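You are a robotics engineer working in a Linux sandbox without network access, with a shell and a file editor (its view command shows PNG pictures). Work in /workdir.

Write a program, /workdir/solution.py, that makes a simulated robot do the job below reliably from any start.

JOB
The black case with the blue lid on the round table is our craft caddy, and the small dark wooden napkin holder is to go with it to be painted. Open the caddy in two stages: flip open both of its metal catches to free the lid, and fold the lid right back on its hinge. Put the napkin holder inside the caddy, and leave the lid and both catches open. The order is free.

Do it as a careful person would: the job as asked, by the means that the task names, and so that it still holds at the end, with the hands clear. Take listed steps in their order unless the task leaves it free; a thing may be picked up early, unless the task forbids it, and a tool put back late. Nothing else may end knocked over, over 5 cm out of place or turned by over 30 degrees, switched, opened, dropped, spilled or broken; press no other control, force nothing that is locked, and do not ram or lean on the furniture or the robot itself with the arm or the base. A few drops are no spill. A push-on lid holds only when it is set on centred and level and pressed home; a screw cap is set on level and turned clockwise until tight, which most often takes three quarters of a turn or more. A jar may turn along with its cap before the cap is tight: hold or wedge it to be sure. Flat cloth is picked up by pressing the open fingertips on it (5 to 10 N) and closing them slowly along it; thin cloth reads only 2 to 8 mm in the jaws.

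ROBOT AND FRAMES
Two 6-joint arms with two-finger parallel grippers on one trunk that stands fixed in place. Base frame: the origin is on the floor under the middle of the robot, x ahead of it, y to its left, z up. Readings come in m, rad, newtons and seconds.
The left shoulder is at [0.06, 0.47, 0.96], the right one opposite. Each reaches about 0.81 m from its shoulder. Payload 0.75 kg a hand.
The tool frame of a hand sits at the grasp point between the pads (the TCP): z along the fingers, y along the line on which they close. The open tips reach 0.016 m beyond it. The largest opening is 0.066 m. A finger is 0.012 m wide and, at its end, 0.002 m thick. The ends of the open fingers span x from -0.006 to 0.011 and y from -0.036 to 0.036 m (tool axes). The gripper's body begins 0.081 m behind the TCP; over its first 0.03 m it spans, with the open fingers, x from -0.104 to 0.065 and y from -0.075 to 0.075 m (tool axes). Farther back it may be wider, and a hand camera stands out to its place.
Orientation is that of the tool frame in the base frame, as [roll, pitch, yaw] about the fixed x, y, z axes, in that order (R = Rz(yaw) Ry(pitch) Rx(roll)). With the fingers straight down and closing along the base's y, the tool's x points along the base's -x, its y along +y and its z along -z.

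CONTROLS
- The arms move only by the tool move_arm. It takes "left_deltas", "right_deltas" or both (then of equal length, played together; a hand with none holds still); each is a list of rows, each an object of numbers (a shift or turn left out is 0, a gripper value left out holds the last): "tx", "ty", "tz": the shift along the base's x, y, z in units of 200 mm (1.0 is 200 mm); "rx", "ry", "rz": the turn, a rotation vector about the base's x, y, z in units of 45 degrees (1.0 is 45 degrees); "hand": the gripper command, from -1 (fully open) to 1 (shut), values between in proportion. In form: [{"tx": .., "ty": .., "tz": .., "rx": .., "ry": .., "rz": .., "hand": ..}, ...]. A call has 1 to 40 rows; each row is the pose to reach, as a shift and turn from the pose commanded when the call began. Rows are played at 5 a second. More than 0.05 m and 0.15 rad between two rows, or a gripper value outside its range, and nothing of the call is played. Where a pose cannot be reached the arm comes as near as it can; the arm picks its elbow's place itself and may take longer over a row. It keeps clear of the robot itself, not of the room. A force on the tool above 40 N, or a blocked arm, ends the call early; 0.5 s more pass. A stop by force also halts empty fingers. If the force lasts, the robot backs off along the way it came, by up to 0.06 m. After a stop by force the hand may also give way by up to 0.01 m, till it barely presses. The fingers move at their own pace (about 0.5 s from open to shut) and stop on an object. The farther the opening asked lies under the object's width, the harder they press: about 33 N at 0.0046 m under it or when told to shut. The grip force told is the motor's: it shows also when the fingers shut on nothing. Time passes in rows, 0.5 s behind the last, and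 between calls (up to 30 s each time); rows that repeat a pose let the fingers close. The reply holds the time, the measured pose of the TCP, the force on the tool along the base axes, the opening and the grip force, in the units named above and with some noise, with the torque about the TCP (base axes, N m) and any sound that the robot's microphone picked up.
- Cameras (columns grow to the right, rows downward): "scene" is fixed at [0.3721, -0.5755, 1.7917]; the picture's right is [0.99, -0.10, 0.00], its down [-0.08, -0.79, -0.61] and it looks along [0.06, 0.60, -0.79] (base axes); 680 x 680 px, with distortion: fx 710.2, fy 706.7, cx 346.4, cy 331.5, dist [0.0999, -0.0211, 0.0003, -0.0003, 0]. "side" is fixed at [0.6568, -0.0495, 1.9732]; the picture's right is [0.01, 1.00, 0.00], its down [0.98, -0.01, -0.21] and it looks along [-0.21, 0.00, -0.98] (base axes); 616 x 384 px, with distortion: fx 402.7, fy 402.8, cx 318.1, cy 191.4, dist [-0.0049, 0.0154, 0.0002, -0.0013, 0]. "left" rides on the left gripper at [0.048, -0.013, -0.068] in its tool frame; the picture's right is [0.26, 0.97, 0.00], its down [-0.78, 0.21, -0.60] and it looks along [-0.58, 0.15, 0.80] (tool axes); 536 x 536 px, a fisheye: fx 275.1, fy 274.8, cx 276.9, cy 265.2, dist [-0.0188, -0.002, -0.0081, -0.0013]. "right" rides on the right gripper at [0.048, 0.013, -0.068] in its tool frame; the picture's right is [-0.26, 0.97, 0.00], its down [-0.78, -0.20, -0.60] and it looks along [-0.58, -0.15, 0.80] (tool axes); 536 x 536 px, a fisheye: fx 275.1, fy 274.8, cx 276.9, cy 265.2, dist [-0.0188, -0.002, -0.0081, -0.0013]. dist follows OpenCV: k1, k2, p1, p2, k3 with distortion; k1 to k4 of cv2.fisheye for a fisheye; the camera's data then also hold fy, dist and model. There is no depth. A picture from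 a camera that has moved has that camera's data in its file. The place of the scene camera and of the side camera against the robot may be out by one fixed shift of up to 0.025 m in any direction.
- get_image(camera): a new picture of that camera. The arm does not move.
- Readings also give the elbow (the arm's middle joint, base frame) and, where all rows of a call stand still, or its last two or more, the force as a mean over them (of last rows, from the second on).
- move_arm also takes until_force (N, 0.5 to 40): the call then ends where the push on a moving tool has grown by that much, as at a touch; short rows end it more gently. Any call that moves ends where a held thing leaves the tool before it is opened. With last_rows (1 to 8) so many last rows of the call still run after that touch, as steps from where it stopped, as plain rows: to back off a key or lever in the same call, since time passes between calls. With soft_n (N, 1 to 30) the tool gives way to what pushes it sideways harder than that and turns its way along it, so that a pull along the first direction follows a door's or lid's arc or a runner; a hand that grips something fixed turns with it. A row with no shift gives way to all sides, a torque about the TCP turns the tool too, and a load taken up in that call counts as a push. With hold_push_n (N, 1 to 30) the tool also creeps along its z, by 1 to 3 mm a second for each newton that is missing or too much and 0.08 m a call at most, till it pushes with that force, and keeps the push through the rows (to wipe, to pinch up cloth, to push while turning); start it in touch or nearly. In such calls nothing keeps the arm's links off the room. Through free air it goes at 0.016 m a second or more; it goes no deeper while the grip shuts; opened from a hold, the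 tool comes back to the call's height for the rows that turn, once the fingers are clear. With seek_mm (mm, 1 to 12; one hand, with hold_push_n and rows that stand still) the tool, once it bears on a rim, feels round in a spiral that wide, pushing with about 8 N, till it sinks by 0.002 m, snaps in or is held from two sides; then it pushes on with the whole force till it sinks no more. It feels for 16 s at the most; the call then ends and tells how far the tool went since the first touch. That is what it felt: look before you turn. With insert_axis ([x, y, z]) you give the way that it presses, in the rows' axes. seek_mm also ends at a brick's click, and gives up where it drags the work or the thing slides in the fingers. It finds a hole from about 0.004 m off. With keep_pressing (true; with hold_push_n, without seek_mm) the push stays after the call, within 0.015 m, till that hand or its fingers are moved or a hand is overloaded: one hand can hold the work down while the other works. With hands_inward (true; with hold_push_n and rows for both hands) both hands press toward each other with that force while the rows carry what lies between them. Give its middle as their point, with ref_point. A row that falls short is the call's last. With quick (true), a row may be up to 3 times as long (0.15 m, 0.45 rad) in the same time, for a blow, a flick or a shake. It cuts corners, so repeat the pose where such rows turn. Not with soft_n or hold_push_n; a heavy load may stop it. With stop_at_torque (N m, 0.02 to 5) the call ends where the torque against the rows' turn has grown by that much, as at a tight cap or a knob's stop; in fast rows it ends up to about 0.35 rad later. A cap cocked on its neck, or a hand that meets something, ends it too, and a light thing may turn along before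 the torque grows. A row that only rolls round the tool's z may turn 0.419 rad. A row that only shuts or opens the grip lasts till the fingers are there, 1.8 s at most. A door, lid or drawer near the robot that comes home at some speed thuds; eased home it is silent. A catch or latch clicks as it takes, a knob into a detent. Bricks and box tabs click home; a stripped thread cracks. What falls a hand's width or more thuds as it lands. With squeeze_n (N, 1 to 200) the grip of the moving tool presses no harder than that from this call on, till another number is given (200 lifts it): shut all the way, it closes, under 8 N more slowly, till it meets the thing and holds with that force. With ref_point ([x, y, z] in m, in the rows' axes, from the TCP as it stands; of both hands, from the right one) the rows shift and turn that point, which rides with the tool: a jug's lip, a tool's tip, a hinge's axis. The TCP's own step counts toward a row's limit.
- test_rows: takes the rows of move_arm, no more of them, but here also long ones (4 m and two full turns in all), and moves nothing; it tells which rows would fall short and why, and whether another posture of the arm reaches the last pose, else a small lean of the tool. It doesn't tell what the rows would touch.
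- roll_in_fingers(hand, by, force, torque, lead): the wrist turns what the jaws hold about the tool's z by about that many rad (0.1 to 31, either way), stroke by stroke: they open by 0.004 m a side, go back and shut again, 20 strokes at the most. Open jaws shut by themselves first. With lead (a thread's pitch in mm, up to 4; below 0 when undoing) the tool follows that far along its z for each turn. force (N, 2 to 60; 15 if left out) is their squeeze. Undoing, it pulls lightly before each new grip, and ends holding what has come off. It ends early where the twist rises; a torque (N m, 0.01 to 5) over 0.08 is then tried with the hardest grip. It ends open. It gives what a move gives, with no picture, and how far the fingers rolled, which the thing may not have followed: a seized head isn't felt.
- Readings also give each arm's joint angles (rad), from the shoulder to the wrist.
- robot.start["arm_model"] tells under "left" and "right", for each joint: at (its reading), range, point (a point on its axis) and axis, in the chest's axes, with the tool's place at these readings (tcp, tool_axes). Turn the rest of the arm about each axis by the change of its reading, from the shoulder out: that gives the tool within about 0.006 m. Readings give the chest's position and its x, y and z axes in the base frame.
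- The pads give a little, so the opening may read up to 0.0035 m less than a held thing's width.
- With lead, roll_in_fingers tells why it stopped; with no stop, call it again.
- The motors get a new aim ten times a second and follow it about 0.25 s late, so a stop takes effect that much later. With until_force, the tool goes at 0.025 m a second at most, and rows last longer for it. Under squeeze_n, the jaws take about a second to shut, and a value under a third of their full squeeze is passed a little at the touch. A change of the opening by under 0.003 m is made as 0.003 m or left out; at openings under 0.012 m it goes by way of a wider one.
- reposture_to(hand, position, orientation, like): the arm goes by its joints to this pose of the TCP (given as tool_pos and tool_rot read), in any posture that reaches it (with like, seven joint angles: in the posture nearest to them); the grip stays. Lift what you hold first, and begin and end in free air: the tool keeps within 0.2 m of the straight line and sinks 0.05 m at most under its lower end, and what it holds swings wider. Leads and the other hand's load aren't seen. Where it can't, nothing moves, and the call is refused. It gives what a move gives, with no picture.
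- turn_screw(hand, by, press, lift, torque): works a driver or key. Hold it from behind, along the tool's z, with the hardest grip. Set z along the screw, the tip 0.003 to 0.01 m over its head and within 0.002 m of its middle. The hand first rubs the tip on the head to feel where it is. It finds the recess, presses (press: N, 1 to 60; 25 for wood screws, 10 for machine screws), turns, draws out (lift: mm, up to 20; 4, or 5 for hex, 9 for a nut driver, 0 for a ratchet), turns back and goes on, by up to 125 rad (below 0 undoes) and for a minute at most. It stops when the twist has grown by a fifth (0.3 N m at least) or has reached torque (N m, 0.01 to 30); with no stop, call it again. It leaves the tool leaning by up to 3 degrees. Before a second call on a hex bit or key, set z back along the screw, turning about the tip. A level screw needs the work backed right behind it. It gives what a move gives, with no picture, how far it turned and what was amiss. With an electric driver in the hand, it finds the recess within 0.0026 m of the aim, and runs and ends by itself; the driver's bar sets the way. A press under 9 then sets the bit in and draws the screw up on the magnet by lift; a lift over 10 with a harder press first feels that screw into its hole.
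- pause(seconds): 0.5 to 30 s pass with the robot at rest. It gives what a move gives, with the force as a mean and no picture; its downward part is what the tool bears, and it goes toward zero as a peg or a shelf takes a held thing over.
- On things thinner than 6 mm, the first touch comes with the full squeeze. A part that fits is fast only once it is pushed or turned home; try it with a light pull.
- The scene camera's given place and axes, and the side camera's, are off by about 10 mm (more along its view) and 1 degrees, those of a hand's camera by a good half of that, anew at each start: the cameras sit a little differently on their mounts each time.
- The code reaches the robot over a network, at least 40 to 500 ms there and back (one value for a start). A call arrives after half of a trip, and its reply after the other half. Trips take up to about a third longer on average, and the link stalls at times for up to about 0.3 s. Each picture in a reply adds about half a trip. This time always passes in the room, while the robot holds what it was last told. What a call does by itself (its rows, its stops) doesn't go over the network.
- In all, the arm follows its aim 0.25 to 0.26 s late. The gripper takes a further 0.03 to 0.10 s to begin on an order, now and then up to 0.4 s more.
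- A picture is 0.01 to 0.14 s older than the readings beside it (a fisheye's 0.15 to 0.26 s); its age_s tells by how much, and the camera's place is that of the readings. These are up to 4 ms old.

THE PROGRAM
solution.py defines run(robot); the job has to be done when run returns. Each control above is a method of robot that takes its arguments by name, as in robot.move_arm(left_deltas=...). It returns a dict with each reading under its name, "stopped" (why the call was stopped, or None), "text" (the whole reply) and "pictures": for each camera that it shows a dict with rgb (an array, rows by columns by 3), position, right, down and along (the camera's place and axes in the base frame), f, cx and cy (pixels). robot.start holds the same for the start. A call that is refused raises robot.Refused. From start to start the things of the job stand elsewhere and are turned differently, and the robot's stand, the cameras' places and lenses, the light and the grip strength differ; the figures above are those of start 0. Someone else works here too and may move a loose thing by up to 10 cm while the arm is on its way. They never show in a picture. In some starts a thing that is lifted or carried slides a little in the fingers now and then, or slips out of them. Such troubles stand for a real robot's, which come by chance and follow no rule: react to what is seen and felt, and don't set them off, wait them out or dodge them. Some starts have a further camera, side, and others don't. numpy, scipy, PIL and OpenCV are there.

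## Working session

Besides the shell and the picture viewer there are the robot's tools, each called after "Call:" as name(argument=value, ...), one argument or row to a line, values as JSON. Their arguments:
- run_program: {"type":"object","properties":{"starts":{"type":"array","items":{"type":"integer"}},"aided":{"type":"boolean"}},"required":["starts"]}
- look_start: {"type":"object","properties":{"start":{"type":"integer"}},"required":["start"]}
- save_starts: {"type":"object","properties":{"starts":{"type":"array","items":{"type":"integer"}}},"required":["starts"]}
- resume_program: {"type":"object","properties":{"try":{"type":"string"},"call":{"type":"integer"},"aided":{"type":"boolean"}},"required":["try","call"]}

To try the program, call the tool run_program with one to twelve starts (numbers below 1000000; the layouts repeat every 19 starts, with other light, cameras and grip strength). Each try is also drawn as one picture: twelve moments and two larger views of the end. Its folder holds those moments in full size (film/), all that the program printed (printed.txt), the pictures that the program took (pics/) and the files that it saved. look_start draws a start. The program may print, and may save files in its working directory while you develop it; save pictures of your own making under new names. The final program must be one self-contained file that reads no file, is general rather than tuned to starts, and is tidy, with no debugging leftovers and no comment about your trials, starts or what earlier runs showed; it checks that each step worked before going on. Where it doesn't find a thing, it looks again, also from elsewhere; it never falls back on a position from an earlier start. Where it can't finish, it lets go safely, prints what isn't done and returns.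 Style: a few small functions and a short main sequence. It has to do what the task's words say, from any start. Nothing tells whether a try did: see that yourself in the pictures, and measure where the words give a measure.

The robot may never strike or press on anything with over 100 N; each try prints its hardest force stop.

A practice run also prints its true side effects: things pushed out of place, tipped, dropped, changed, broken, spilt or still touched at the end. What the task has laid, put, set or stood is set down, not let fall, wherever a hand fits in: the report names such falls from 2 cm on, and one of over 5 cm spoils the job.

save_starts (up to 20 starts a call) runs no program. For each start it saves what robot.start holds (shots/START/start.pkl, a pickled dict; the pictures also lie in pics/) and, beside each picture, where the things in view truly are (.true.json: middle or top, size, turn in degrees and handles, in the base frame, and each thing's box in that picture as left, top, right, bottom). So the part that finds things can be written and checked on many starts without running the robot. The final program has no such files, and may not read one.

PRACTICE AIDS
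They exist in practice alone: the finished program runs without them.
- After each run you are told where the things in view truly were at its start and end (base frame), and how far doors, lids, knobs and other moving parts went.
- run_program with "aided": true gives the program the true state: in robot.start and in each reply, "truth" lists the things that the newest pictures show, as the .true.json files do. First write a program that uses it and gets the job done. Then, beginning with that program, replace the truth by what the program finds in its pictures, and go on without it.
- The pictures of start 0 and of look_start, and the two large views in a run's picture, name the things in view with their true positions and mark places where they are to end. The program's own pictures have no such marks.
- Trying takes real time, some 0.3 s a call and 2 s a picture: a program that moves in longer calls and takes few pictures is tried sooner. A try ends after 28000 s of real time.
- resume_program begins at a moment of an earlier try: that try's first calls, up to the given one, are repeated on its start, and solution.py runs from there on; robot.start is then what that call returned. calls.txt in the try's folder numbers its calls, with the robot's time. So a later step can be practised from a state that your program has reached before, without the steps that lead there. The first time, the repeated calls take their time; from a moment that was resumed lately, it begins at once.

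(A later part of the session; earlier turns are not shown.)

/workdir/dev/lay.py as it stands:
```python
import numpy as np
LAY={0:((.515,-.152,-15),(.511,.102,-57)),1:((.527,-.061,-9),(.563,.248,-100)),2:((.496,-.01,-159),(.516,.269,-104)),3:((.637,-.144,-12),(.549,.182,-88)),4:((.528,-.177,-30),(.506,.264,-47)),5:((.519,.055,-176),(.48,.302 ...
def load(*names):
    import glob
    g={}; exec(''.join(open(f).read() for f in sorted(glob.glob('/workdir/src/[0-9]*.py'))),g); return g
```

```bash
cd /workdir && cat src/5_job.py
```

```text
# ---------------------------------------------------------------- what is known of the table

LOOKOUTS = list(grid([0.52], (0.28, 0.05, -0.4), [TABLE]))


class Table(Scene):
    """The things on the table as they were last seen, and the arms that work on them."""

    def __init__(self, robot):
        super().__init__()
        self.robot = robot
        self.arms = {side: Arm(robot, side) for side in SHOULDER}
        self.cameras, self.touched = {}, False
        self.picked_at, self.at_work, self.attempt = None, None, 0

    def carrier(self):
        return next((arm for arm in self.arms.values() if arm.load is not None), None)

    def free_sides(self):
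        return [side for side, arm in self.arms.items() if arm.load is None]

    def catches_far_first(self):
        return sorted(CATCHES, key=lambda u: -apply(self.caddy, u * U)[0])

    def park(self, side):
        arm, goal = self.arms[side], links(side, PARKED)[1]
        if apart(arm.tool(), goal)[0] > 0.05:
            arm.travel(goal, self.blocks(), WIDE if arm.load is None else None)

    def withdraw(self):
        for side in SHOULDER:
            self.park(side)

    def bring(self, side, goal, opening=None, height=0.04):
        """Get the other arm out of the way and bring this one to the goal."""
        self.park(OTHER[side])
        self.arms[side].travel(goal, self.blocks(height), opening)
        return self.arms[side]

    def overlook(self, point, sides=()):
        """Bring the empty hand that does it most easily to where it looks down on the point."""
        plans = [plan_view(self, side, self.arms[side].eye, point) for side in sides or self.free_sides()]
        plan = feasible(min(plans, key=lambda p: p.cost), "a good place to look from")
        return self.bring(plan.side, plan.path[0], WIDE)

    def fixed_picture(self, name):
        picture = Picture(self.robot.get_image(camera=name)["pictures"][name])
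        picture.pose = self.cameras.get(name, picture.pose)
        return picture

    def views(self, points=()):
        """Pictures from the fixed cameras, then of the points from a hand; each with how far off things may seem."""
        for name in self.cameras:
            yield self.fixed_picture(name), ON_TABLE
        for point in points:
            yield self.overlook(point).picture(), SEEN_FROM_HAND

    def survey(self):
        """Find the caddy, and set the fixed cameras right by it and by a hand's view of it."""
        fixed = sorted(set(self.robot.start["pictures"]) - set(SHOULDER))
        pictures = {name: self.fixed_picture(name) for name in fixed}
        seen = {name: T for name in pictures for T, match in [find_caddy(pictures[name])] if match > 0.5}
        self.caddy = level(next(iter(seen.values())) if seen else self.look_round())
        arm = self.overlook(apply(self.caddy, LID_TOP * UP))
        self.register(arm, 0.056, spread(0, 0, 0.015, 0.03, 0.03, 0))
        error = arm.offset * [1, 1, 0]
        arm.offset = arm.offset - error
        self.caddy = self.home = shift(-error) @ self.caddy
        self.cameras = {name: self.caddy @ inv(T) @ pictures[name].pose
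                        for name, T in seen.items() if apart(T, self.caddy)[1] < 15}
        for name, picture in pictures.items():
            picture.pose = self.cameras.get(name, picture.pose)
        pictures.update({side: Picture(self.robot.start["pictures"][side]) for side in SHOULDER})
        self.clutter = [p for picture in pictures.values() for p in find_clutter(self.behind_caddy(picture))]

    def look_round(self):
        for y in (-0.2, 0.1):
            T, match = find_caddy(self.overlook(np.array([0.55, y, TABLE + LID_TOP])).picture())
            if match > 0.4:
                return T
        raise Setback("the caddy is not to be seen")

    def register(self, arm, reach=0.016, caddy_slack=0, least=0.3):
        """Learn from the hand's view of the caddy where the hand truly is. Returns the picture."""
        picture = arm.picture()
        tool, slack = arm.tool(), arm.slack() + caddy_slack
        T = picture.search("blue", self.shape(), self.caddy, slides(reach, 0.008), 8)
        T, match = picture.fit("blue", self.shape(), T, slack, shift(apply(tool, TIP)), shifted=(T - self.caddy)[:3, 3])
        if match < least:
            raise Setback("the hand doesn't see the caddy where it should be")
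        arm.correct(self.caddy @ inv(T) @ tool, slack)
        picture.pose = self.caddy @ inv(T) @ picture.pose
        return picture

    def spot_caddy(self, picture, slack):
        """Where the picture shows the caddy, or None."""
        fits = [picture.fit("blue", self.shape(), self.caddy, slack, reaches=(12, 8, 5, 4, 3))]
        moves = slides(0.152, 0.008, (-12, -6, 0, 6, 12), self.caddy[:3, 3])
        T = picture.search("blue", self.shape(), self.caddy, moves, 5)
        fits += [picture.fit("blue", self.shape(), T, slack, reaches=(12, 8, 5, 4, 3))]
        T, match = max(fits, key=lambda f: f[1])
        return level(T) if match > 0.45 else None

    def glance(self):
        """Where a fixed camera shows the caddy; where it is expected if an arm hides it."""
        return next((T for view in self.views() if (T := self.spot_caddy(*view)) is not None), self.caddy)

    def track(self):
        """See where the caddy stands now. A move that isn't the robot's own gives it a new home."""
        for picture, slack in self.views([apply(self.caddy, RIM * UP)]):
            T = self.spot_caddy(picture, slack)
            if T is not None:
                if not self.touched and apart(T, self.caddy)[0] > 0.02:
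                    self.home = T @ inv(self.caddy) @ self.home
                self.caddy, self.touched = T, False
                return
        raise Setback("the caddy is not to be seen")

    def approach(self, plan, what):
        """Bring the hand to the start of the plan, and make sure from there of where the caddy is."""
        empty = self.arms[feasible(plan, what).side].load is None
        arm = self.bring(plan.side, plan.path[0], WIDE if empty else None, 0.04 * empty)
        if (apart(self.glance(), self.caddy) > (0.015, 4)).any():
            raise Setback("the caddy has been moved")
        if not empty:
            arm.check_load()
        if self.lid == 0:
            self.register(arm)
        else:
            with suppress(Setback):
                self.register(arm, 0.024, least=0.55)
        self.touched, self.at_work = True, plan.side
        return arm

    def read_catch(self, arm, u):
        """See from the hand how much of the lid the hook still covers."""
        angles = (FREED, 12.0, 6.0, 0.0)
        self.catches[u] = FREED
        picture = self.register(arm)
        shapes = [caddy_shape({**self.catches, u: a}, 0) for a in angles]
        points = grid(u + np.linspace(-0.012, 0.012, 7), np.linspace(-0.135, -0.078, 39), (0.15, 0.165, 0.183))
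        self.catches[u] = angles[picture.votes(self.caddy, shapes, points).argmax()]

    def read_lid(self):
        angles = (0.0, 55.0, 65.0, 75.0, 85.0, LID_OPEN)
        on_lid = grid(np.linspace(-0.18, 0.18, 19), np.linspace(-0.09, 0.09, 10), [0.15])
        points = apply(lid_turn(angles), on_lid).reshape(-1, 3)
        views = self.views(() if self.cameras else [apply(self.caddy, RIM * UP)])
        shapes = [caddy_shape(self.catches, a) for a in angles]
        self.lid = angles[sum(picture.votes(self.caddy, shapes, points) for picture, _ in views).argmax()]

    def behind_caddy(self, picture):
        """The picture, with the caddy noted as something that hides part of it."""
        picture.cover = picture.cover + placed(inv(picture.pose) @ self.caddy, self.shape(), IGNORED)
        return picture

    def find_holder(self):
        """See where the holder is now. Once a hand has had it, it may lie anywhere, and on any of its sides."""
        for T in self.standing_holders() if self.picked_at is None else self.lying_holders():
            self.holder = T
            return
        raise Setback("the napkin holder is not to be seen")

    def standing_holders(self):
        near = [] if self.holder is None else [self.holder[:3, 3]]
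        for picture, slack in self.views(near + LOOKOUTS):
            T, match = find_standing(self.behind_caddy(picture), self.caddy, slack)
            if match > 0.55:
                yield level(T)

    def lying_holders(self):
        for point in self.likely_spots():
            with suppress(Setback):
                picture = self.overlook(point).picture()
                T, match = find_lying(picture if self.in_caddy(point) else self.behind_caddy(picture), point)
                if match > (0.55 if self.in_caddy(point) else 0.66):
                    yield T

    def likely_spots(self):
        """Points of the ground near which the holder may lie: where it was left, in the caddy, and at dark shapes."""
        if self.holder is not None:
            middle = apply(self.holder, HOLDER_MIDDLE)
            yield np.r_[middle[:2], TABLE + FLOOR * self.in_caddy(middle)]
        yield from filter(self.in_caddy, apply(self.caddy, grid((-0.08, 0.08), [0], [FLOOR])))
        self.withdraw()
        for picture, _ in self.views(LOOKOUTS):
            yield from (T[:3, 3] for T, _ in islice(dark_shapes(self.behind_caddy(picture), self.caddy), 1))

    def holder_stowed(self):
        self.find_holder()
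        return self.in_caddy(apply(self.holder, HOLDER_MIDDLE))


# ---------------------------------------------------------------- sliding the caddy into reach and back

def take_handle(arm, path):
    """Come down astride the carrying handle till the fingertips touch the lid, and grip it."""
    arm.settle(path[1:2], 0.05)
    arm.press(path[2], 4)
    arm.clasp(PLATE, 0.032, path[1::-1], "the caddy's handle")


def take_lip(arm, path):
    arm.settle(path[1:2], 0.022)
    arm.move(path[2:3], step=0.006)
    arm.clasp(EMPTY, PLATE, path[1::-1], "the lid's lip")


def face_wall(arm, path):
    arm.settle(path[1:2], 0, within=0.004)
    arm.move(path[2:3], step=0.008)


def plan_slide(scene, target):
    """The easiest way to slide the caddy: a plan, and the function that takes hold."""
    ways = [(plan_haul, take_handle), (plan_tug, take_lip)] if scene.lid == 0 else [(plan_shove, face_wall)]
    return min(((plan(scene, target), take_hold) for plan, take_hold in ways), key=lambda p: p[0].cost)


def slide_caddy(table, target):
    """Slide the caddy to the target, and on by as much as it lags behind the soft arm."""
    plan, take_hold = plan_slide(table, target)
    arm = table.approach(plan, "the caddy")
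    take_hold(arm, plan.path)
    goal = shift(arm.above(plan.path[2]) * UP) @ plan.path[3]
    try:
        arm.move([goal], step=0.008)
        table.caddy = target
        lag = target @ inv(table.glance())
        if (apart(lag @ target, target) < (0.03, 12)).all():
            arm.move([lag @ goal], step=0.004)
    finally:
        if arm.width() > EMPTY:
            arm.grip(arm.width() + 0.028)
    arm.move([arm.tool() @ inv(plan.path[3]) @ plan.path[4]])
    table.track()
    if apart(table.caddy, target)[0] > 0.025:
        raise Setback("the caddy didn't come along")


def places_round(centre, radii, turns=(0,)):
    """Places for the caddy at the centre, and nearer to the robot."""
    ways = [0 * U] + [apply(spin(UP, angle), radius * U) for radius in radii for angle in range(100, 261, 20)]
    return [shift(way) @ centre @ spin(UP, turn) for turn in turns for way in ways]


def make_reachable(table, cost_in, places):
    """Slide the caddy to one of the places if that makes the coming work much easier."""
    least, choice = cost_in(table, IMPOSSIBLE) - 3, None
    if least < 4:
        return
    for target in places:
        cost = (apart(target, table.home) / (0.03, 10)).sum() + crowding(table, target)
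        if cost < least:
            cost += plan_slide(table, target)[0].cost / 2
        if cost < least:
            cost += cost_in(table.but(caddy=target), least - cost)
        if cost < least:
            least, choice = cost, target
    if choice is not None:
        slide_caddy(table, choice)


def return_caddy(table):
    table.track()
    if table.astray():
        slide_caddy(table, plan_return(table.but(holder=None))[1])
    if table.astray():
        raise Setback("the caddy isn't back in its place")


# ---------------------------------------------------------------- the catches

def land(arm, near, on_lid, inward, force):
    """Press the fingertips on the lid; land them anew if they skid inward."""
    nudge = 0
    for _ in range(3):
        arm.settle([shift(nudge * inward) @ near], 0)
        arm.press(shift(nudge * inward) @ on_lid, force)
        skid = difference(arm.tool(), on_lid)[3:] @ inward
        if skid < 0.0025:
            return
        nudge -= min(skid, 0.003)


def unwedge(arm, caddy, on_lid):
    """Free a fingertip that is wedged at the hook's edge, by taking the hook along round its arc."""
    edge = np.array([0, HOOK_EDGE, LID_TOP])
    arc = apply(spin(U, np.arange(15, 91, 15), PIVOT), [edge])[:, 0] - edge
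    arm.move(shift(arc @ caddy[:3, :3].T) @ on_lid, 0, step=0.012)
    arm.move([shift(0.08 * UP) @ arm.tool()])


def release_catch(table, u):
    """Press the fingertips on the lid behind the hook and spread them: one holds the caddy, one pushes the hook."""
    plan, inward = plan_release(table, u), table.caddy[:3, 1]
    arm = table.approach(plan, "a catch")
    above, near, on_lid = shift((0, 0.002, -0.002)[table.attempt % 3] * inward) @ plan.path
    land(arm, near, on_lid, inward, 20 if table.attempt else 16)
    arm.grip(*np.linspace(0.013, 0.055, 7), sink=0.0005)
    if 0.016 < arm.width() < 0.045:
        unwedge(arm, table.caddy, on_lid)
    arm.move([near, above])
    arm.grip(WIDE)
    table.track()
    table.read_catch(arm, u)
    if table.catches[u] < FREE:
        raise Setback("a catch stays shut")


def fold_catch(table, u):
    """Push the freed catch out and down till the fingertip rests on it at its stop."""
    plan = plan_fold(table, u)
    arm = table.approach(plan, "a catch")
    arm.settle(plan.path[1:2], 0, within=0.004)
    arm.move(plan.path[2:-2], step=0.012)
    at_stop = 0.005 < arm.above(plan.path[-3]) < 0.05
    arm.settle([shift(0.03 * UP) @ arm.tool(), plan.path[-1]], within=0.01)
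    arm.grip(WIDE)
    table.track()
    if table.lid == 0:
        table.read_catch(arm, u)
    if table.catches[u] < FREE or not at_stop:
        raise Setback("a catch isn't right open")
    table.catches[u] = CATCH_OPEN


def catch_cost(u, scene, limit):
    """How hard the work that is left on that catch would be, if that is under the limit."""
    cost = 1.5 * plan_release(scene, u).cost if scene.catches[u] < FREE else 0
    return max(cost, 1.5 * plan_fold(scene, u).cost) if cost < limit else cost


def open_catch(table, u):
    table.track()
    make_reachable(table, partial(catch_cost, u), places_round(table.caddy, np.linspace(0.025, 0.25, 10)))
    if table.catches[u] < FREE:
        release_catch(table, u)
    fold_catch(table, u)


# ---------------------------------------------------------------- the lid

def swing_by_fingertips(arm, path):
    arm.settle(path[1:2], 0)
    arm.move(path[2:], step=0.012)


def swing_by_handle(arm, path):
    """Aim higher by as much as the lid holds the soft arm down. Past upright, let it down on the open fingertips."""
    take_handle(arm, path)
    try:
        ajar = shift(0.01 * UP) @ path[3]
        arm.move([ajar], step=0.012)
        arm.move(shift(np.outer((1, 0.7, 0.25, 0, 0), -arm.above(ajar) * UP)) @ path[4:-3], step=0.012)
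    finally:
        arm.grip(0.045)
    arm.move(path[-3:], step=0.012)


def plan_lid(scene, sides):
    """The easier way to swing the lid: a plan, and the function that carries it out."""
    if scene.lid > 0:
        return plan_push(scene, sides), swing_by_fingertips
    ways = (plan_lip(scene, sides), swing_by_fingertips), (plan_handle(scene, sides), swing_by_handle)
    return min(ways, key=lambda p: p[0].cost)


def lid_first_cost(scene, limit):
    cost = plan_lid(scene, scene.free_sides())[0].cost
    if cost < limit and scene.holder is not None:
        cost += plan_pick(scene.but(lid=LID_OPEN), SHOULDER)[0] / 4
    return cost


def holder_first_cost(scene, limit):
    """How hard the rest is if one hand takes the holder out of the lid's way first; and that hand."""
    options = [(IMPOSSIBLE, None)]
    for side in SHOULDER if scene.holder is not None and limit > 4 else ():
        cost = 4 + plan_lid(scene.but(holder=None), [OTHER[side]])[0].cost
        options.append((cost + plan_pick(scene, [side])[0] / 4 if cost < limit else cost, side))
    return min(options, key=lambda o: o[0])


def lid_cost(scene, limit):
    """How hard the rest of the job is with the caddy standing there, if that is under the limit."""
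    back = 5.5 + plan_return(scene.but(lid=LID_OPEN, holder=None))[0] / 2 if scene.astray() else 0
    if back >= limit:
        return back
    cost = lid_first_cost(scene, limit - back)
    return back + min(cost, holder_first_cost(scene, min(cost, limit - back))[0])


def open_lid(table):
    if table.attempt:
        table.read_lid()
    table.track()
    if table.lid == LID_OPEN:
        return
    if table.carrier() is None:
        table.find_holder()
    if table.lid == 0:
        places = places_round(table.home, [0.026], (0, -14, 14)) + places_round(table.home, (0.06, 0.1))
        make_reachable(table, lid_cost, places)
    late = lid_first_cost(table, IMPOSSIBLE)
    early, side = holder_first_cost(table, late)
    if early < late:
        pick_holder(table, [side])
    plan, swing = plan_lid(table, table.free_sides())
    swing(table.approach(plan, "the lid"), plan.path)
    table.lid = LID_OPEN
    table.park(plan.side)
    table.read_lid()
    table.track()
    if table.lid != LID_OPEN:
        raise Setback("the lid isn't right back")


# ---------------------------------------------------------------- the napkin holder

def take_plate(arm, holder, grip, slant=0):
    """Go in on the holder with that grip and shut the fingers; draw back if they miss."""
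    before, halfway, on_plate = pick_path(holder, grip, slant)[1:]
    arm.settle([before], AJAR, within=0.003)
    arm.move([halfway], step=0.015)
    arm.move([on_plate], 0.022, step=0.006)
    arm.clasp(EMPTY, PLATE, [before], "the napkin holder")
    arm.load = inv(grip)


def pick_holder(table, sides):
    """Look at the holder from close by, and take it by one of its plates."""
    cost, side, grip, slant = plan_pick(table, sides)
    if cost == IMPOSSIBLE:
        raise Setback("the napkin holder is out of reach")
    arm = table.bring(side, pick_path(table.holder, grip, slant)[0], WIDE, height=0)
    T, match = find_nearby(table.behind_caddy(arm.picture()), HOLDER, table.holder, 0.015)
    if match < 0.5:
        raise Setback("the napkin holder is not where it was")
    take_plate(arm, T, grip, slant)
    table.holder, table.picked_at = None, table.holder
    arm.move(feasible(plan_lift(table, side, arm.tool(), arm.load), "a way to lift the napkin holder").path, step=0.015)


def hand_over(table, giver, grip, stand):
    """Hold the holder out at stand, let the other hand look at it and take it with that grip, and draw back."""
    taker, given = table.arms[OTHER[giver.side]], stand @ inv(giver.load)
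    table.bring(giver.side, given, height=0).check_load()
    blocks = table.but(holder=stand).blocks(0) + [(given, (-0.105, -0.06, -0.25), (0.065, 0.06, -0.06))]
    taker.travel(stand @ grip @ shift(-0.1 * UP), blocks, WIDE)
    shape = HOLDER + placed(inv(giver.load), finger_shape(giver.width()), IGNORED)
    T, match = find_nearby(taker.picture(), shape, giver.tool() @ giver.load, 0.024)
    if match < 0.65:
        giver.check_load()
    take_plate(taker, T if match > 0.45 else stand, grip)
    giver.load = None
    giver.grip(0.026)
    giver.move([given @ shift(-0.08 * UP)], step=0.02)
    taker.look_at_load()


def landing(tool, load, ground):
    """Poses near tool that bring the holder's lower end down on the ground, and then the other."""
    holder = tool @ load
    ends = apply(holder, [-0.05 * U, 0.05 * U])
    tilt = np.degrees(np.arcsin(holder[2, 0]))
    arc = apply(spin(holder[:3, 1], np.linspace(0, tilt, 4), apply(tool, TIP)), ends[[ends[:, 2].argmin()]])[:, 0]
    return shift([*arc[-1, :2], ground] - arc) @ tool


def set_down(arm, path, ground, leeway):
    """Lower the holder along the path till it stands on the ground, at most leeway too high; let go and draw back.

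    Returns the pose in which it was left."""
    try:
        arm.settle([path[0], shift(0.035 * UP) @ landing(path[2], arm.load, ground)[0]], step=0.02, within=0.004)
        for _ in range(3):
            arc = landing(path[2], arm.load, ground)
            arm.move(arc, step=0.01)
            arm.press(arc[-1], 5)
            arm.look_at_load()
            if apply(arm.tool() @ arm.load, [-0.05 * U, 0.05 * U])[:, 2].max() < ground + leeway:
                break
        else:
            raise Setback("the napkin holder doesn't get down to the ground")
        arm.move([shift(-0.002 * UP) @ arm.tool()])
        stand, arm.load = arm.tool() @ arm.load, None
        arm.grip(0.015, 0.026)
        return stand
    finally:
        arm.move([shift(0.05 * UP) @ arm.tool(), path[0]], step=0.02)


def put_back(table):
    """Stand the holder on the table again if a hand has it."""
    if arm := table.carrier():
        plan = feasible(plan_put_back(table, arm.side, inv(arm.load), table.picked_at), "a free place on the table")
        table.bring(arm.side, plan.path[0], height=0)
        table.holder = set_down(arm, plan.path, TABLE, 0.015 + 0.005 * table.attempt)


def deliver(table):
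    """Take the holder into the caddy, by way of the other hand if need be."""
    arm = table.carrier()
    arm.look_at_load()
    [(cost, grip, stand)] = plan_delivery(table, arm.side, arm.tool() @ arm.load, inv(arm.load)[None], PIVOTS)
    if cost == IMPOSSIBLE:
        put_back(table)
        raise Setback("the napkin holder has to be gripped anew")
    if grip is not None:
        hand_over(table, arm, grip, stand)
    arm = table.carrier()
    plan = plan_place(table, arm.side, inv(arm.load), PIVOTS)
    table.approach(plan, "the inside of the caddy")
    table.holder = set_down(arm, plan.path, TABLE + FLOOR, 0.013 + 0.003 * table.attempt)


def stow_holder(table):
    table.track()
    if table.carrier() is None:
        if table.holder_stowed():
            return
        pick_holder(table, SHOULDER)
    deliver(table)
    if not table.holder_stowed():
        raise Setback("the napkin holder is not in the caddy")


# ---------------------------------------------------------------- the job

def look_over(table):
    table.survey()
    table.find_holder()


def check_catches(table):
    """Fold a catch down once more if the holder stood so close to it that it may have been nudged."""
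    table.track()
    for u in CATCHES:
        if distance(apply(table.picked_at, HOLDER_POINTS), [table.catch_block(u)]).min() < 0.04:
            fold_catch(table, u)


def persist(table, attempts, step, *args):
    """Try the step till it works, and tell whether it did."""
    table.mishaps.clear()
    for attempt in range(attempts):
        table.attempt, table.at_work = attempt, None
        try:
            step(table, *args)
            return True
        except (Setback, table.robot.Refused) as setback:
            print(f"Setback: {setback}.")
            table.mishaps[table.at_work] += 1
    return False


def run(robot):
    table = Table(robot)
    if not persist(table, 3, look_over):
        print("Not done: all of the job, as the caddy and the napkin holder were not both found.")
    elif not all(persist(table, 7, open_catch, u) for u in table.catches_far_first()):
        print("Not done: a catch, the lid and the napkin holder.")
    elif not persist(table, 6, open_lid):
        print("Not done: the lid and the napkin holder.")
    elif not persist(table, 8, stow_holder):
        print("Not done: the napkin holder is not in the caddy.")
    elif not persist(table, 3, check_catches):
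        print("Not made sure: that both catches are still right open.")
    if not persist(table, 4, put_back):
        print("Not done: a hand still has the napkin holder, as there is no safe place to let go of it.")
    if table.home is not None and not persist(table, 5, return_caddy):
        print("Not done: the caddy is not back in its place.")
    if not persist(table, 4, Table.withdraw):
        print("Not done: the hands are not clear.")
```

```bash
cd /workdir && cat src/1_geometry.py src/4_arm.py
```

```text
"""Open the craft caddy (both catches, then the lid) and stand the napkin holder in it.

Poses are 4x4 matrices, lengths metres, angles degrees. The caddy's frame has its origin on the
table under its middle, u along its length, v from the catches to the hinge and z up.
"""
import copy
from collections import Counter, namedtuple
from contextlib import suppress
from functools import partial
from itertools import islice, product

import cv2
import numpy as np
from numpy.lib.stride_tricks import sliding_window_view
from numpy.linalg import inv, norm
from scipy.ndimage import gaussian_filter, label, map_coordinates
from scipy.sparse.csgraph import dijkstra
from scipy.spatial import ConvexHull
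from scipy.spatial.distance import cdist
from scipy.spatial.transform import Rotation

U, V, UP = np.eye(3)
TABLE, TABLE_MIDDLE, TABLE_RADIUS = 0.83, (0.95, -0.05), 0.68


class Setback(Exception):
    """A step did not go as it should."""


# ---------------------------------------------------------------- geometry

def shift(p):
    """Translation(s) by p."""
    p = np.asarray(p, float)
    T = np.tile(np.eye(4), p.shape[:-1] + (1, 1))
    T[..., :3, 3] = p
    return T


def spin(axis, degrees, point=(0, 0, 0)):
    """Rotation(s) about the unit axis through point."""
    a = np.radians(degrees)[..., None, None]
    K = np.zeros((4, 4))
    K[:3, :3] = np.cross(np.eye(3), axis)
    return shift(point) @ (np.eye(4) + np.sin(a) * K + (1 - np.cos(a)) * K @ K) @ shift(-np.asarray(point))


def pose(p, rotation):
    T = shift(p)
    T[..., :3, :3] = rotation.as_matrix()
    return T


def apply(T, points):
    origin = T[:3, 3] if T.ndim == 2 else T[..., None, :3, 3]
    return np.asarray(points) @ np.swapaxes(T[..., :3, :3], -1, -2) + origin


def rotvec(T):
    return Rotation.from_matrix(T[:3, :3]).as_rotvec()


def spread(*deviations):
    """The covariance of independent errors."""
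    return np.diag(np.square(deviations))


def apart(A, B):
    """Distance and angle between two poses."""
    return np.array([norm((A - B)[:3, 3]), np.degrees(norm(rotvec(A @ inv(B))))])


def heading(A, B):
    """The direction in which B lies from A, in A's frame."""
    way = apply(inv(A), B[:3, 3]) + 1e-9
    return way / norm(way)


def grid(*axes):
    return np.array(list(product(*axes)), float)


def level(T):
    """The upright pose on the table that is nearest to T."""
    return shift([T[0, 3], T[1, 3], TABLE]) @ spin(UP, np.degrees(np.arctan2(T[1, 0], T[0, 0])))


def blend(A, B, shares):
    """The poses at those shares of the straight way from A to B."""
    turns = Rotation.from_rotvec(np.outer(shares, rotvec(B @ inv(A))))
    return pose(A[:3, 3] + np.outer(shares, (B - A)[:3, 3]), turns * Rotation.from_matrix(A[:3, :3]))


def between(A, B, step, turn):
    """Poses after A up to B, at most step and turn (rad) apart."""
    n = int(np.ceil(max(1, *apart(A, B) / (step, np.degrees(turn)))))
    return list(blend(A, B, np.arange(1, n + 1) / n))


# ---------------------------------------------------------------- an arm

EMPTY, PLATE = 0.0015, 0.012


def sag(side, q):
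    """How far the soft joints come to rest from their aim: by weight, and by friction after turning forward."""
    heights = apply(links(side, q + np.eye(7, 6, -1))[1], [-0.09 * UP])[:, 0, 2]
    lever = np.degrees(heights[0] - heights[1:])
    return np.array([lever * [0, 2.7, 1.25, 3.8, 2.5, 0],
                     -np.abs(lever) * [0, 2.17, 1.04, 2.2, 0.54, 0] - [0.16, 0.06, 0.12, 0.08, 0.17, 0.2]])


def difference(A, B):
    """The turn, and the shift of the fingertips, that lead from tool pose B to A."""
    return np.r_[rotvec(A @ inv(B)), apply(A, TIP) - apply(B, TIP)]


def in_reach(side, T):
    """T, leaned about the fingertips toward the shoulder if the arm is too short for it."""
    wrist = apply(T, -WRIST * UP) - SHOULDER[side]
    over = norm(wrist) - 0.598
    if over <= 0:
        return T
    axis = np.cross(T[:3, 2], wrist / norm(wrist))
    return spin(axis / norm(axis), min(12, np.degrees(over / WRIST / norm(axis))), apply(T, TIP)) @ T


class Arm:
    """Moves the true hand. That lies off the readings by the errors of the joints' zeros, and by a small offset."""

    def __init__(self, robot, side):
        self.robot, self.side, self.reply = robot, side, robot.start
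        self.aim, self.aim_known = self.reading(), False
        self.opening, self.load = WIDE, None
        self.zeros, self.doubt, self.offset = np.zeros(6), spread(1, 1, 1, 2, 2, 2), np.zeros(3)
        self.way, self.extra_sag = np.zeros(6), np.zeros((2, 6))
        self.eye, self.eye_match = None, -1
        self.find_eye(Picture(robot.start["pictures"][side]))

    def reading(self):
        rotation = Rotation.from_euler("xyz", self.reply[self.side + "_tool_rot"])
        return pose(self.reply[self.side + "_tool_pos"], rotation)

    def angles(self):
        return joints(self.side, self.reading())[0] + self.zeros

    def tool(self):
        return shift(self.offset) @ links(self.side, self.angles())[1]

    def width(self):
        return self.reply[self.side + "_width"]

    def above(self, T):
        return difference(self.tool(), T)[5]

    def find_eye(self, picture):
        """Find the tool's pose in the frame of its camera, from where that sees the open fingers."""
        fingers = finger_shape(self.width())
        errors = grid(*[np.arange(-0.012, 0.013, 0.0015)] * 2, np.arange(-0.024, 0.025, 0.002))
        tool = picture.search("dark", fingers, self.reading(), shift(errors @ picture.pose[:3, :3].T), 4)
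        tool, match = picture.fit("dark", fingers, tool, spread(*[0.005] * 3, *[0.01] * 3), picture.pose, (8, 5, 3, 3))
        if match > self.eye_match:
            self.eye, self.eye_match = inv(picture.pose) @ tool, match

    def picture(self):
        reply = self.robot.get_image(camera=self.side)
        picture = Picture(reply["pictures"][self.side])
        if self.width() > 0.06 and self.eye_match < 0.8:
            self.find_eye(picture)
        picture.pose = self.tool() @ inv(self.eye)
        carried = [] if self.load is None else placed(self.load, HOLDER)
        picture.cover = placed(self.eye, finger_shape(self.width()) + carried, IGNORED)
        return picture

    def look_at_load(self):
        """See how the holder lies in the fingers, and tell whether that is as it was thought."""
        picture, tool, thought = self.picture(), self.tool(), self.load
        picture.cover = picture.cover[:-len(HOLDER)]
        T, match = find_in_hand(picture, tool, tool @ self.load)
        if match > 0.57:
            self.load = inv(tool) @ T
        return (apart(thought, self.load) < (0.008, 6)).all()

    def check_load(self):
        if not self.look_at_load():
            raise Setback("the napkin holder has slid in the fingers")

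    def leverage(self):
        """How the tool turns and shifts with a degree of each joint."""
        here, *turned = links(self.side, self.angles() + np.eye(7, 6, -1))[1]
        return np.column_stack([difference(T, here) for T in turned])

    def slack(self):
        """Covariance of the tool's pose."""
        return self.leverage() @ self.doubt @ self.leverage().T + spread(*[0.008] * 3, *[0.005] * 3)

    def correct(self, tool, slack):
        """Take note that the tool was seen at this pose: a step of a Kalman filter for the zeros."""
        J = self.leverage()
        gain = self.doubt @ J.T @ inv(slack)
        self.zeros = self.zeros + gain @ difference(tool, shift(-self.offset) @ self.tool())
        self.doubt = self.doubt - gain @ J @ self.doubt
        self.offset = self.offset + difference(tool, self.tool())[3:]

    def play(self, aims, openings):
        """Send the aims as they are; tells whether the robot played them all."""
        for i in range(0, len(aims), 40):
            rows = [dict(zip(("tx", "ty", "tz", "rx", "ry", "rz", "hand"), map(float, [
                *(T - self.aim)[:3, 3] / 0.2, *rotvec(T @ inv(self.aim)) / (np.pi / 4), 1 - 2 * opening / WIDE])))
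                for T, opening in zip(aims[i:i + 40], openings[i:i + 40])]
            self.reply = self.robot.move_arm(**{self.side + "_deltas": rows})
            self.aim, self.opening = aims[i + len(rows) - 1], openings[i + len(rows) - 1]
            if self.load is not None and self.width() < EMPTY:
                self.load = None
                raise Setback("the napkin holder slipped out of the fingers")
            if self.reply["stopped"] or "out of reach" in self.reply["text"]:
                self.aim, self.aim_known = self.reading(), False
                return False
        return True

    def angles_for(self, T):
        return joints(self.side, in_reach(self.side, shift(-self.offset) @ T))[0]

    def aims_for(self, goals):
        """Aims that bring the soft arm through the goals."""
        aims, before = [self.aim], self.angles()
        for q in map(self.angles_for, goals):
            self.way, before = np.clip(self.way + (q - before) / 0.1, -1, 1), q
            weight, friction = sag(self.side, q) + self.extra_sag
            aim = q - self.zeros - weight - self.way * friction
            aim[2] = max(aim[2], 9)
            aims += between(aims[-1], links(self.side, aim)[1], 0.048, 0.145)
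        return aims[1:] + aims[-1:]

    def move(self, path, opening=None, step=0.03):
        """Follow the path. Joint friction can trip the force stop, so go on as long as there is progress."""
        goals = [T for A, B in zip([self.tool(), *path], path) for T in between(A, B, step, 0.12)]
        opening, left = self.opening if opening is None else opening, np.inf
        while not self.play(aims := self.aims_for(goals), [opening] * len(aims)):
            goals = goals[np.argmin([norm(difference(T, self.tool()) * np.repeat([0.15, 1], 3)) for T in goals]):]
            if (apart(goals[-1], self.tool()) < (0.004, 6)).all():
                return
            if len(goals) >= left:
                raise Setback(f"the {self.side} arm is blocked")
            left = len(goals)

    def settle(self, path, opening=None, step=0.03, within=0.002):
        """Follow the path through free air, and learn how the joints sag till the hand rests on its end."""
        for _ in range(5):
            self.move(path, opening, step)
            if not self.aim_known or np.abs(self.angles() - self.angles_for(path[-1])).max() > 2.5:
                self.renew_aim(path[-1])
            error = np.clip(self.angles() - self.angles_for(path[-1]), -1.5, 1.5)
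            self.extra_sag = np.clip(self.extra_sag + 0.4 * np.array([error, error * self.way]), -1.5, 1.5)
            if norm(difference(self.tool(), path[-1])[3:]) < within:
                return
            path = path[-1:]

    def travel(self, goal, blocks, opening=None):
        """Go to the goal by a way that is clear of the blocks."""
        way = route(self.side, self.tool(), goal, blocks, max(self.opening, opening or 0), self.load)
        if not self.aim_known or opening not in (None, self.opening):
            self.settle(way[:4], step=0.042, within=0.02)
            way = way[4:]
        self.settle(way, opening, 0.042, 0.008)

    def renew_aim(self, goal):
        """Rows count from the robot's last aim, which isn't told at the start or after a stop: set it outright."""
        aim = self.aims_for([goal])[-1]
        self.reply = self.robot.reposture_to(hand=self.side, position=aim[:3, 3].tolist(),
                                             orientation=Rotation.from_matrix(aim[:3, :3]).as_euler("xyz").tolist(),
                                             like=list(self.reply[self.side + "_joint angles"]))
        self.aim, self.aim_known = aim, not self.reply["stopped"]

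    def press(self, T, force):
        """Come down on T till the soft arm presses there with about that force."""
        depth = max(force * norm((T[:3, 3] - SHOULDER[self.side])[:2])**2 / 240, 0.005)
        for _ in range(4):
            goal = shift((min(self.above(T), 0.005) - depth) * UP) @ T
            self.move([goal], step=0.01)
            if self.above(goal) > 0.7 * depth:
                return

    def grip(self, *openings, sink=0.0):
        """Work the fingers through the openings while the arm holds still, or sinks so far in each row."""
        openings += openings[-1:] * 2
        aims = shift(np.outer(np.arange(1, len(openings) + 1), -sink * UP)) @ self.aim
        if not self.play(aims, openings):
            self.play([self.aim] * 3, openings[-3:])

    def clasp(self, thinnest, thickest, way_back, what):
        """Shut the fingers on something of about that thickness; open them and draw back if they miss it."""
        opening = self.opening
        self.grip(0)
        if not thinnest < self.width() < thickest:
            self.grip(opening + 0.004)
            self.move(way_back)
            raise Setback(f"the fingers missed {what}")
```

```bash
cd /workdir && cat dev/wrap.py dev/mk.sh dev/lg.sh dev/t53.py dev/p8.py; ls runs | tail -30
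```

```text
# ======== DEV WRAPPER
import builtins, time, pickle, traceback, functools, inspect
np.set_printoptions(precision=1, suppress=True, linewidth=200)
_S = {'n': 0, 'truth': {}, 'table': None, 'calls': 0}
def log(*a):
    with open('log.txt', 'a') as f: builtins.print(*a, file=f)
def print(*a):
    builtins.print(*a); log('PRINT', *a)
def _note(r):
    _S['calls'] += 1
    for x in r.get('truth') or []: _S['truth'][x['name']] = x
def _state():
    T = _S['truth']
    if not T: return ''
    return 'TRUE ' + ' '.join(f"{T[k]['now']:.0f}" for k in sorted(T) if 'tool box' in k and 'now' in T[k]) + ''.join(
        f" {k[:3]}{T[k].get('centre')}{T[k].get('yaw', T[k].get('turn', ''))}/{T[k].get('tilt')}" for k in ('tool box', 'napkin holder') if k in T)
def _p(T):
    return 'None' if T is None else f"({T[0,3]:.3f},{T[1,3]:.3f},{np.degrees(np.arctan2(T[1,0],T[0,0])):.0f})"
class _Robot:
    def __init__(s, r): s.r = r; s.start = r.start; s.Refused = r.Refused; _note(r.start)
    def __getattr__(s, k):
        def call(**kw):
            r = getattr(s.r, k)(**kw); _note(r)
            if k != 'get_image':
                for l in r['text'].split('\n'):
                    if 'out of reach' in l or not l.startswith(('time', 'left', 'right', 'chest', 'stops so', 'stopped in')): log('     >', l[:200])
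            return r
        return call
def _wrap(owner, name, after):
    f = owner[name] if isinstance(owner, dict) else getattr(owner, name)
    @functools.wraps(f)
    def g(*a, **k):
        r = f(*a, **k); after(r, *a, **k); return r
    if isinstance(owner, dict): owner[name] = g
    else: setattr(owner, name, g)
def _before(name):
    f = globals()[name]
    @functools.wraps(f)
    def g(*a, **k):
        log(f"== {name} #{_S['calls']-1}", *[x for x in a if isinstance(x, (int, float))]); return f(*a, **k)
    globals()[name] = g
def _tip(arm):
    t = _S['table']
    return '' if t is None or t.caddy is None else (1000 * apply(inv(t.caddy) @ arm.tool(), TIP)).round().astype(int)
def _played(r, arm, aims, op, **k):
    r = None if r else (arm.reply['stopped'] or 'short')
    log(f"  .{arm.side[0]} #{_S['calls']-1} n{len(aims)} tip{_tip(arm)} F{np.round(arm.reply[arm.side + '_ft_force']).astype(int)} w{1000*arm.width():.1f} d{joints(arm.side, arm.reading())[1]:.3f}", (r or '').replace('the force on the tool passed its limit', 'F')[:50])
_wrap(Arm, 'play', _played)
_wrap(Arm, 'move', lambda r, arm, path, *a, **k: log('    ~err', (1000 * difference(arm.tool(), path[-1])[3:]).round().astype(int), *arm.extra_sag))
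_wrap(Arm, 'press', lambda r, arm, T, f: log(f"  pressed {f} above {1000*arm.above(T):.1f} tip{_tip(arm)} F{np.round(arm.reply[arm.side + '_ft_force']).astype(int)};"))
_wrap(Arm, 'renew_aim', lambda r, arm, g: log('    ~renew', (1000 * difference(arm.reading(), arm.aim)[3:]).round().astype(int)))
_wrap(Arm, 'find_eye', lambda r, arm, p: log('  eye', arm.side, 1000 * (arm.eye - inv(p.pose) @ arm.reading())[:3, 3], f"m{_S['fit'][3][1]:.2f}"))
def _fitted(r, pic, channel, shape, T, slack, *a, **k): _S['fit'] = (pic, channel, shape, r); _S['pose'] = pic.pose
_wrap(Picture, 'fit', _fitted)
def _overlay(tag, pic, channel, shape, T):
    im = np.ascontiguousarray(np.asarray(pic.lens['rgb'])[..., ::-1])
    X, N, off, ok = pic.offsets(channel, placed(inv(pic.pose) @ T, shape), 3)
    for y, x, o, good in zip(*pic.pixels(X), off, ok):
        cv2.circle(im, (int(round(x)), int(round(y))), 1, (0, 255, 0) if good and abs(o) < 1.3 else (0, 255, 255) if good else (0, 0, 255), -1)
    cv2.imwrite(f"ov{_S['calls']-1:03d}_{tag}.jpg", im)
def _registered(pic, t, arm, *a, **k):
    log(f"  register {arm.side[0]} #{_S['calls']-1} m{_S['fit'][3][1]:.2f} new{_S['innov'][0]}{_S['innov'][1]} z{arm.zeros}")
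    _overlay('reg', pic, 'blue', t.shape(), t.caddy)
_wrap(Table, 'register', _registered)
_wrap(Table, 'survey', lambda r, t: log('  survey', _p(t.caddy), list(t.cameras), [(1000 * p[:2]).round() for p in t.clutter], _state()))
_wrap(Table, 'track', lambda r, t: log(f"  track m{_S['fit'][3][1]:.2f}", _p(t.caddy), f'away {1000*norm((t.caddy-t.home)[:3,3]):.0f}', _state()))
_wrap(Table, 'read_catch', lambda r, t, *a: log('  catches', list(t.catches.values())))
_wrap(Table, 'read_lid', lambda r, t: log('  lid', t.lid, _state()))
def _spotted(r, pic, *a):
    log(f"  holder m{r[1]:.2f}", _p(r[0]), '' if r[0] is None else f'z{r[0][2,3]:.3f}', _state())
    if r[0] is not None: _overlay('hold', pic, 'dark', HOLDER, r[0])
_wrap(globals(), 'find_standing', _spotted)
def _nearby(r, pic, shape, T, *a):
    log(f"  nearby #{_S['calls']-1} m{r[1]:.2f}", 1000 * (inv(T) @ r[0])[:3, 3], np.degrees(rotvec(inv(T) @ r[0])), _state())
    _overlay('near', pic, 'tint', shape, r[0])
    pickle.dump((pic.lens, pic.pose, [(s.points, s.kind) for s in pic.cover], [(s.points, s.kind) for s in shape], T, a, _S['truth'].get('napkin holder')), open(f"near{_S['calls']-1:03d}.pkl", 'wb'))
_wrap(globals(), 'find_nearby', _nearby)
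_wrap(Table, '__init__', lambda r, t, *a: _S.update(table=t))
_approach = Table.approach
def _approach2(t, plan, what):
    log(f'  plan {what} {plan.side} cost {plan.cost:.1f} z', np.array2string((inv(t.caddy) @ plan.path[2])[:3, 2], precision=2), f'd{joints(plan.side, plan.path)[1].max():.3f}')
    return _approach(t, plan, what)
Table.approach = _approach2
_wrap(globals(), 'plan_pick', lambda r, *a: log('  pick', f'{r[0]:.1f}', r[1], None if r[2] is None else round(np.degrees(np.arctan2(r[2][0,2], -r[2][2,2])))))
for _n in 'slide_caddy release_catch fold_catch open_lid swing_by_fingertips swing_by_handle pick_holder hand_over set_down'.split(): _before(_n)
def _routed(way, side, start, goal, blocks, opening, load):
    hand = hand_points(opening, 0) if load is None else np.vstack([hand_points(opening, 0), apply(load, HOLDER_POINTS)])
    g = np.minimum(distance(apply(way, hand), blocks).min(-1), arm_gap(side, way, blocks))
    log(f'    ~route {side[0]} legs {len(way)//12} gap min {1000*g.min():.0f} ends {1000*g[0]:.0f} {1000*g[-1]:.0f}')
_wrap(globals(), 'route', _routed)
_SAG = []
def _sagged(r, arm, path, *a, **k):
    _SAG.append((arm.side, inspect.stack()[2].function, joints(arm.side, arm.aim)[0], joints(arm.side, arm.reading())[0], arm.angles_for(path[-1]) - arm.zeros, arm.way.copy(), arm.aim_known, arm.load is not None))
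    pickle.dump(_SAG, open('sag.pkl', 'wb'))
_wrap(Arm, 'move', _sagged)
_correct = Arm.correct
def _correct2(arm, tool, slack):
    d = difference(tool, arm.tool()); _S['innov'] = (1000 * d[3:]).round().astype(int), np.degrees(d[:3]); _correct(arm, tool, slack)
Arm.correct = _correct2
def _held(r, pic, tool, T):
    log(f"  held #{_S['calls']-1} m{r[1]:.2f} tilt {np.degrees(np.arccos(min(1, r[0][2,2]))):.0f} tip", (1000*apply(inv(r[0])@tool,TIP)).round().astype(int), 'was', (1000*apply(inv(T)@tool,TIP)).round().astype(int), f'turn {apart(T, r[0])[1]:.0f}', (1000 * apply(r[0], 0.0375 * UP)).round().astype(int), _state().split('nap')[-1])
    _overlay('held', pic, 'tint', HOLDER, r[0])
    pickle.dump((pic.lens, pic.pose, [(s.points, s.kind) for s in pic.cover], tool, T, _S['truth'].get('napkin holder')), open(f"held{_S['calls']-1:03d}.pkl", 'wb'))
_wrap(globals(), 'find_in_hand', _held)
def _fallen(r, pic, point):
    log(f"  fallen #{_S['calls']-1} m{r[1]:.2f} at", (1000*point).round().astype(int), (1000 * apply(r[0], 0.0375 * UP)).round().astype(int), r[0][2, :3], _state().split('nap')[-1])
    _overlay('fall', pic, 'tint', HOLDER, r[0])
    pickle.dump((pic.lens, pic.pose, [(s.points, s.kind) for s in pic.cover], point, _S['truth'].get('napkin holder')), open(f"fall{_S['calls']-1:03d}.pkl", 'wb'))
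_wrap(globals(), 'find_lying', _fallen)
_wrap(globals(), 'plan_lift', lambda r, sc, side, tool, load: log(f'  lift {r.cost:.1f}', (1000 * (r.path[-1] - tool)[:3, 3]).round()))
_run = run
def run(robot):
    t0 = time.process_time()
    try: _run(_Robot(robot))
    except Exception: log(traceback.format_exc()); raise
    finally: log('END', _state(), f'cpu {time.process_time()-t0:.0f}s')
def _dump():
    t = _S['table']
    arms = {s: {k: v for k, v in vars(a).items() if k not in ('robot', 'reply')} for s, a in t.arms.items()}
    pickle.dump(({k: v for k, v in vars(t).items() if k not in ('robot', 'arms')}, arms), open(f"state{_S['calls']-1:03d}.pkl", 'wb'))
def _dumping(name):
    f = globals()[name]
    @functools.wraps(f)
    def g(*a, **k):
        _dump(); return f(*a, **k)
    globals()[name] = g
for _n in 'open_catch release_catch fold_catch open_lid swing_by_fingertips swing_by_handle stow_holder deliver check_catches'.split(): _dumping(_n)
def _restore(robot, blob):
    t = Table.__new__(Table); d, arms = pickle.loads(blob); vars(t).update(d); t.robot, t.arms = robot, {}
    for s, v in arms.items():
        a = Arm.__new__(Arm); vars(a).update(v); a.robot, a.reply = robot, robot.start; t.arms[s] = a
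    _S['table'] = t
    return t
#!/bin/bash
cd /workdir; cat src/[0-9]*.py > solution.py; [ "$1" = final ] || cat dev/wrap.py >> solution.py; python -c "import solution"
#!/bin/bash
# lg.sh folder [mid|all]
if [ "$2" = all ]; then cat $1/log.txt; elif [ "$2" = mid ]; then grep -v "    ~" $1/log.txt; else grep -vE "^ +(~|\.[lr] .*[0-9] ?$|eye)" $1/log.txt; fi | sed -E 's/ +/ /g' | cut -c1-170
from p8 import *
import json,glob
from PIL import Image
def pic(f):
    d=json.load(open(f.replace('.png','.json'))) if glob.glob(f.replace('.png','.json')) else json.load(open(f[:-13]+'000_scene.json'))
    d['rgb']=np.array(Image.open(f).convert('RGB')); return d
R='/workdir/runs/047_start306/pics/'
p0=Picture(pic(R+'001_scene.png')); T,m=find_caddy(p0); home=P(LAY[2][0]); cam=home@inv(T)@p0.pose
t=Table.__new__(Table); Scene.__init__(t); t.home=home; t.caddy=P((.466,.01,-160)); t.lid=LID_OPEN; t.catches=dict.fromkeys(CATCHES,95.); t.free_sides=lambda:list(SHOULDER)
f=lambda T:'None' if T is None else f"({T[0,3]:.3f},{T[1,3]:.3f},{np.degrees(np.arctan2(T[1,0],T[0,0])):.0f})"
for n in (152,153,155,160,163,164,167,168,175,178):
    p=Picture(pic(R+f'{n}_scene.png')); p.pose=cam; T=t.spot_caddy(p,ON_TABLE); t.caddy=T if T is not None else t.caddy
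    print(n,f(T),end=' ')
    if n in (153,164,168):
        c,tg=plan_return(t); pl=plan_shove(t,tg); L=inv(t.caddy)@pl.path[2]
        print(f'{c:.1f}',f(tg),pl.side,f'{pl.cost:.1f}','tip',apply(L,TIP).round(3),'z',L[:3,2].round(2),'x',L[:3,0].round(2),'gap wide',[round(1000*distance(apply(pl.path[i],hand_points(WIDE,0)),t.but(caddy=t.caddy if i==0 else tg).blocks(0)).min()) for i in (0,4)],end='')
    print()
# offline: plan costs on random layouts
from lay import *; G=load(); globals().update(G); import sys,time
from multiprocessing import Pool
P=lambda t:shift([t[0],t[1],TABLE])@spin(UP,float(t[2]))
class Fake(Scene):
    def free_sides(self): return list(SHOULDER)
def layout(s):
    if s<19: return LAY[s]
    r=np.random.default_rng(s)
    while True:
        c=(r.uniform(.49,.65),r.uniform(-.3,.09),r.uniform(-195,15)); h=(r.uniform(.42,.62),r.uniform(.1,.39),r.uniform(-180,180))
        if min(np.hypot(c[0]-.06,c[1]-y) for y in (-.47,.47))>.70: continue
        if distance(apply(P(h),HOLDER_POINTS),[(P(c),(-.2,-.13,0),(.2,.106,.2))]).min()>.07 and from_edge(P(h))>.06: return c,h
def one(s):
    c,h=layout(s); t=Fake(); t.caddy=t.home=P(c); t.holder=P(h); o=[f'{s:3} ({c[0]:.2f} {c[1]:.2f} {c[2]:.0f})']; W=[]
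    def slide(t,target):
        p,k=plan_slide(t,target); o.append(f'{k.__name__[5].upper()}{p.cost:.1f}{p.side[0]}{1000*apart(t.caddy,target)[0]:.0f}'); t.caddy=target; W.append(p.cost)
    G['slide_caddy']=slide
    for u in sorted(CATCHES,key=lambda u:-apply(t.caddy,u*U)[0]):
        make_reachable(t,partial(catch_cost,u),places_round(t.caddy,np.linspace(0.025,0.25,10)))
        ps=plan_release(t,u),plan_fold(t,u); W+=[p.cost for p in ps]
        o.append('/'.join(f'{p.cost:.1f}{p.side[0]}' for p in ps)); t.catches[u]=CATCH_OPEN
    make_reachable(t,lid_cost,places_round(t.home,[0.026],[0,-14,14])+places_round(t.home,(0.06,0.1)))
    l=lid_first_cost(t,np.inf); e=holder_first_cost(t,l)[0]; p,f=plan_lid(t,SHOULDER); o.append(f'away{1000*apart(t.caddy,t.home)[0]:.0f} late{l:.1f} early{e:.1f} {f.__name__[9:13]}{p.cost:.1f}{p.side[0]} d{joints(p.side,p.path)[1].max():.3f}')
    t.lid=LID_OPEN if l<=e else 0.0; c,sd,g,sl=plan_pick(t,SHOULDER); b=plan_return(t.but(lid=LID_OPEN,holder=None))[0] if t.astray() else 0; o.append(f'pick{c:.1f}/{sl} back{b:.1f}'); W+=[min(p.cost,e),c/4,b]
    r=f'{max(W):4.1f} '+' '.join(o); print(r,flush=True); return r
if __name__=='__main__': Pool(2).map(one,[int(a) for a in sys.argv[1:]] or range(100,170),1)
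044_start6
044_start8
044_start93
045_start15
045_start6
045_start8
046_start113
046_start17
046_start2
046_start3
046_start5
046_start6
046_start8
046_start93
047_start304
047_start305
047_start306
047_start307
047_start308
047_start309
047_start310
047_start311
047_start312
047_start313
047_start314
047_start315
048_start306
048_start308
048_start309
048_start313
```

```bash
cd /workdir/dev && cat mont.py; R=/workdir/runs; ls $R/047_start308/pics | grep png | tr '\n' ' '; echo; ./py mont.py /tmp/m1.png 4 400 $R/047_start308/pics/{090_left,099_scene,103_left,106_left}.png $R/047_start309/pics/{121_left,133_scene,136_left}.png $R/047_start309/pics/001_scene.png $R/047_start313/pics/{122_left,131_scene,134_left}.png $R/047_start313/pics/001_scene.png; cat $R/047_start3{08,09,13}/printed.txt
```

```text
import sys
from PIL import Image, ImageDraw
out,cols,size=sys.argv[1],int(sys.argv[2]),int(sys.argv[3]); fs=sys.argv[4:]
rows=(len(fs)+cols-1)//cols
W=Image.new('RGB',(cols*size,rows*size))
for i,f in enumerate(fs):
    im=Image.open(f).convert('RGB'); k=size/max(im.size); im=im.resize((int(im.width*k),int(im.height*k)),Image.BICUBIC)
    ImageDraw.Draw(im).text((3,3),'/'.join(f.split('/')[-3::2]),fill='yellow'); W.paste(im,(size*(i%cols),size*(i//cols)))
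W.save(out)
000_left.png 000_right.png 000_scene.png 000_side.png 001_scene.png 002_side.png 011_right.png 012_scene.png 013_scene.png 017_scene.png 018_right.png 028_scene.png 029_right.png 032_scene.png 033_right.png 040_scene.png 041_right.png 042_scene.png 045_scene.png 046_right.png 056_scene.png 057_right.png 060_scene.png 061_right.png 067_scene.png 068_right.png 069_scene.png 070_scene.png 073_scene.png 074_right.png 082_scene.png 083_side.png 084_scene.png 085_scene.png 086_scene.png 087_side.png 090_left.png 098_scene.png 099_scene.png 100_side.png 103_left.png 106_left.png 114_left.png 117_left.png 119_right.png 127_right.png 134_scene.png 135_right.png 136_right.png 141_right.png 148_right.png 149_scene.png 150_scene.png 
Setback: the fingers missed the napkin holder.
Setback: the fingers missed the napkin holder.
Setback: the fingers missed the napkin holder.
```

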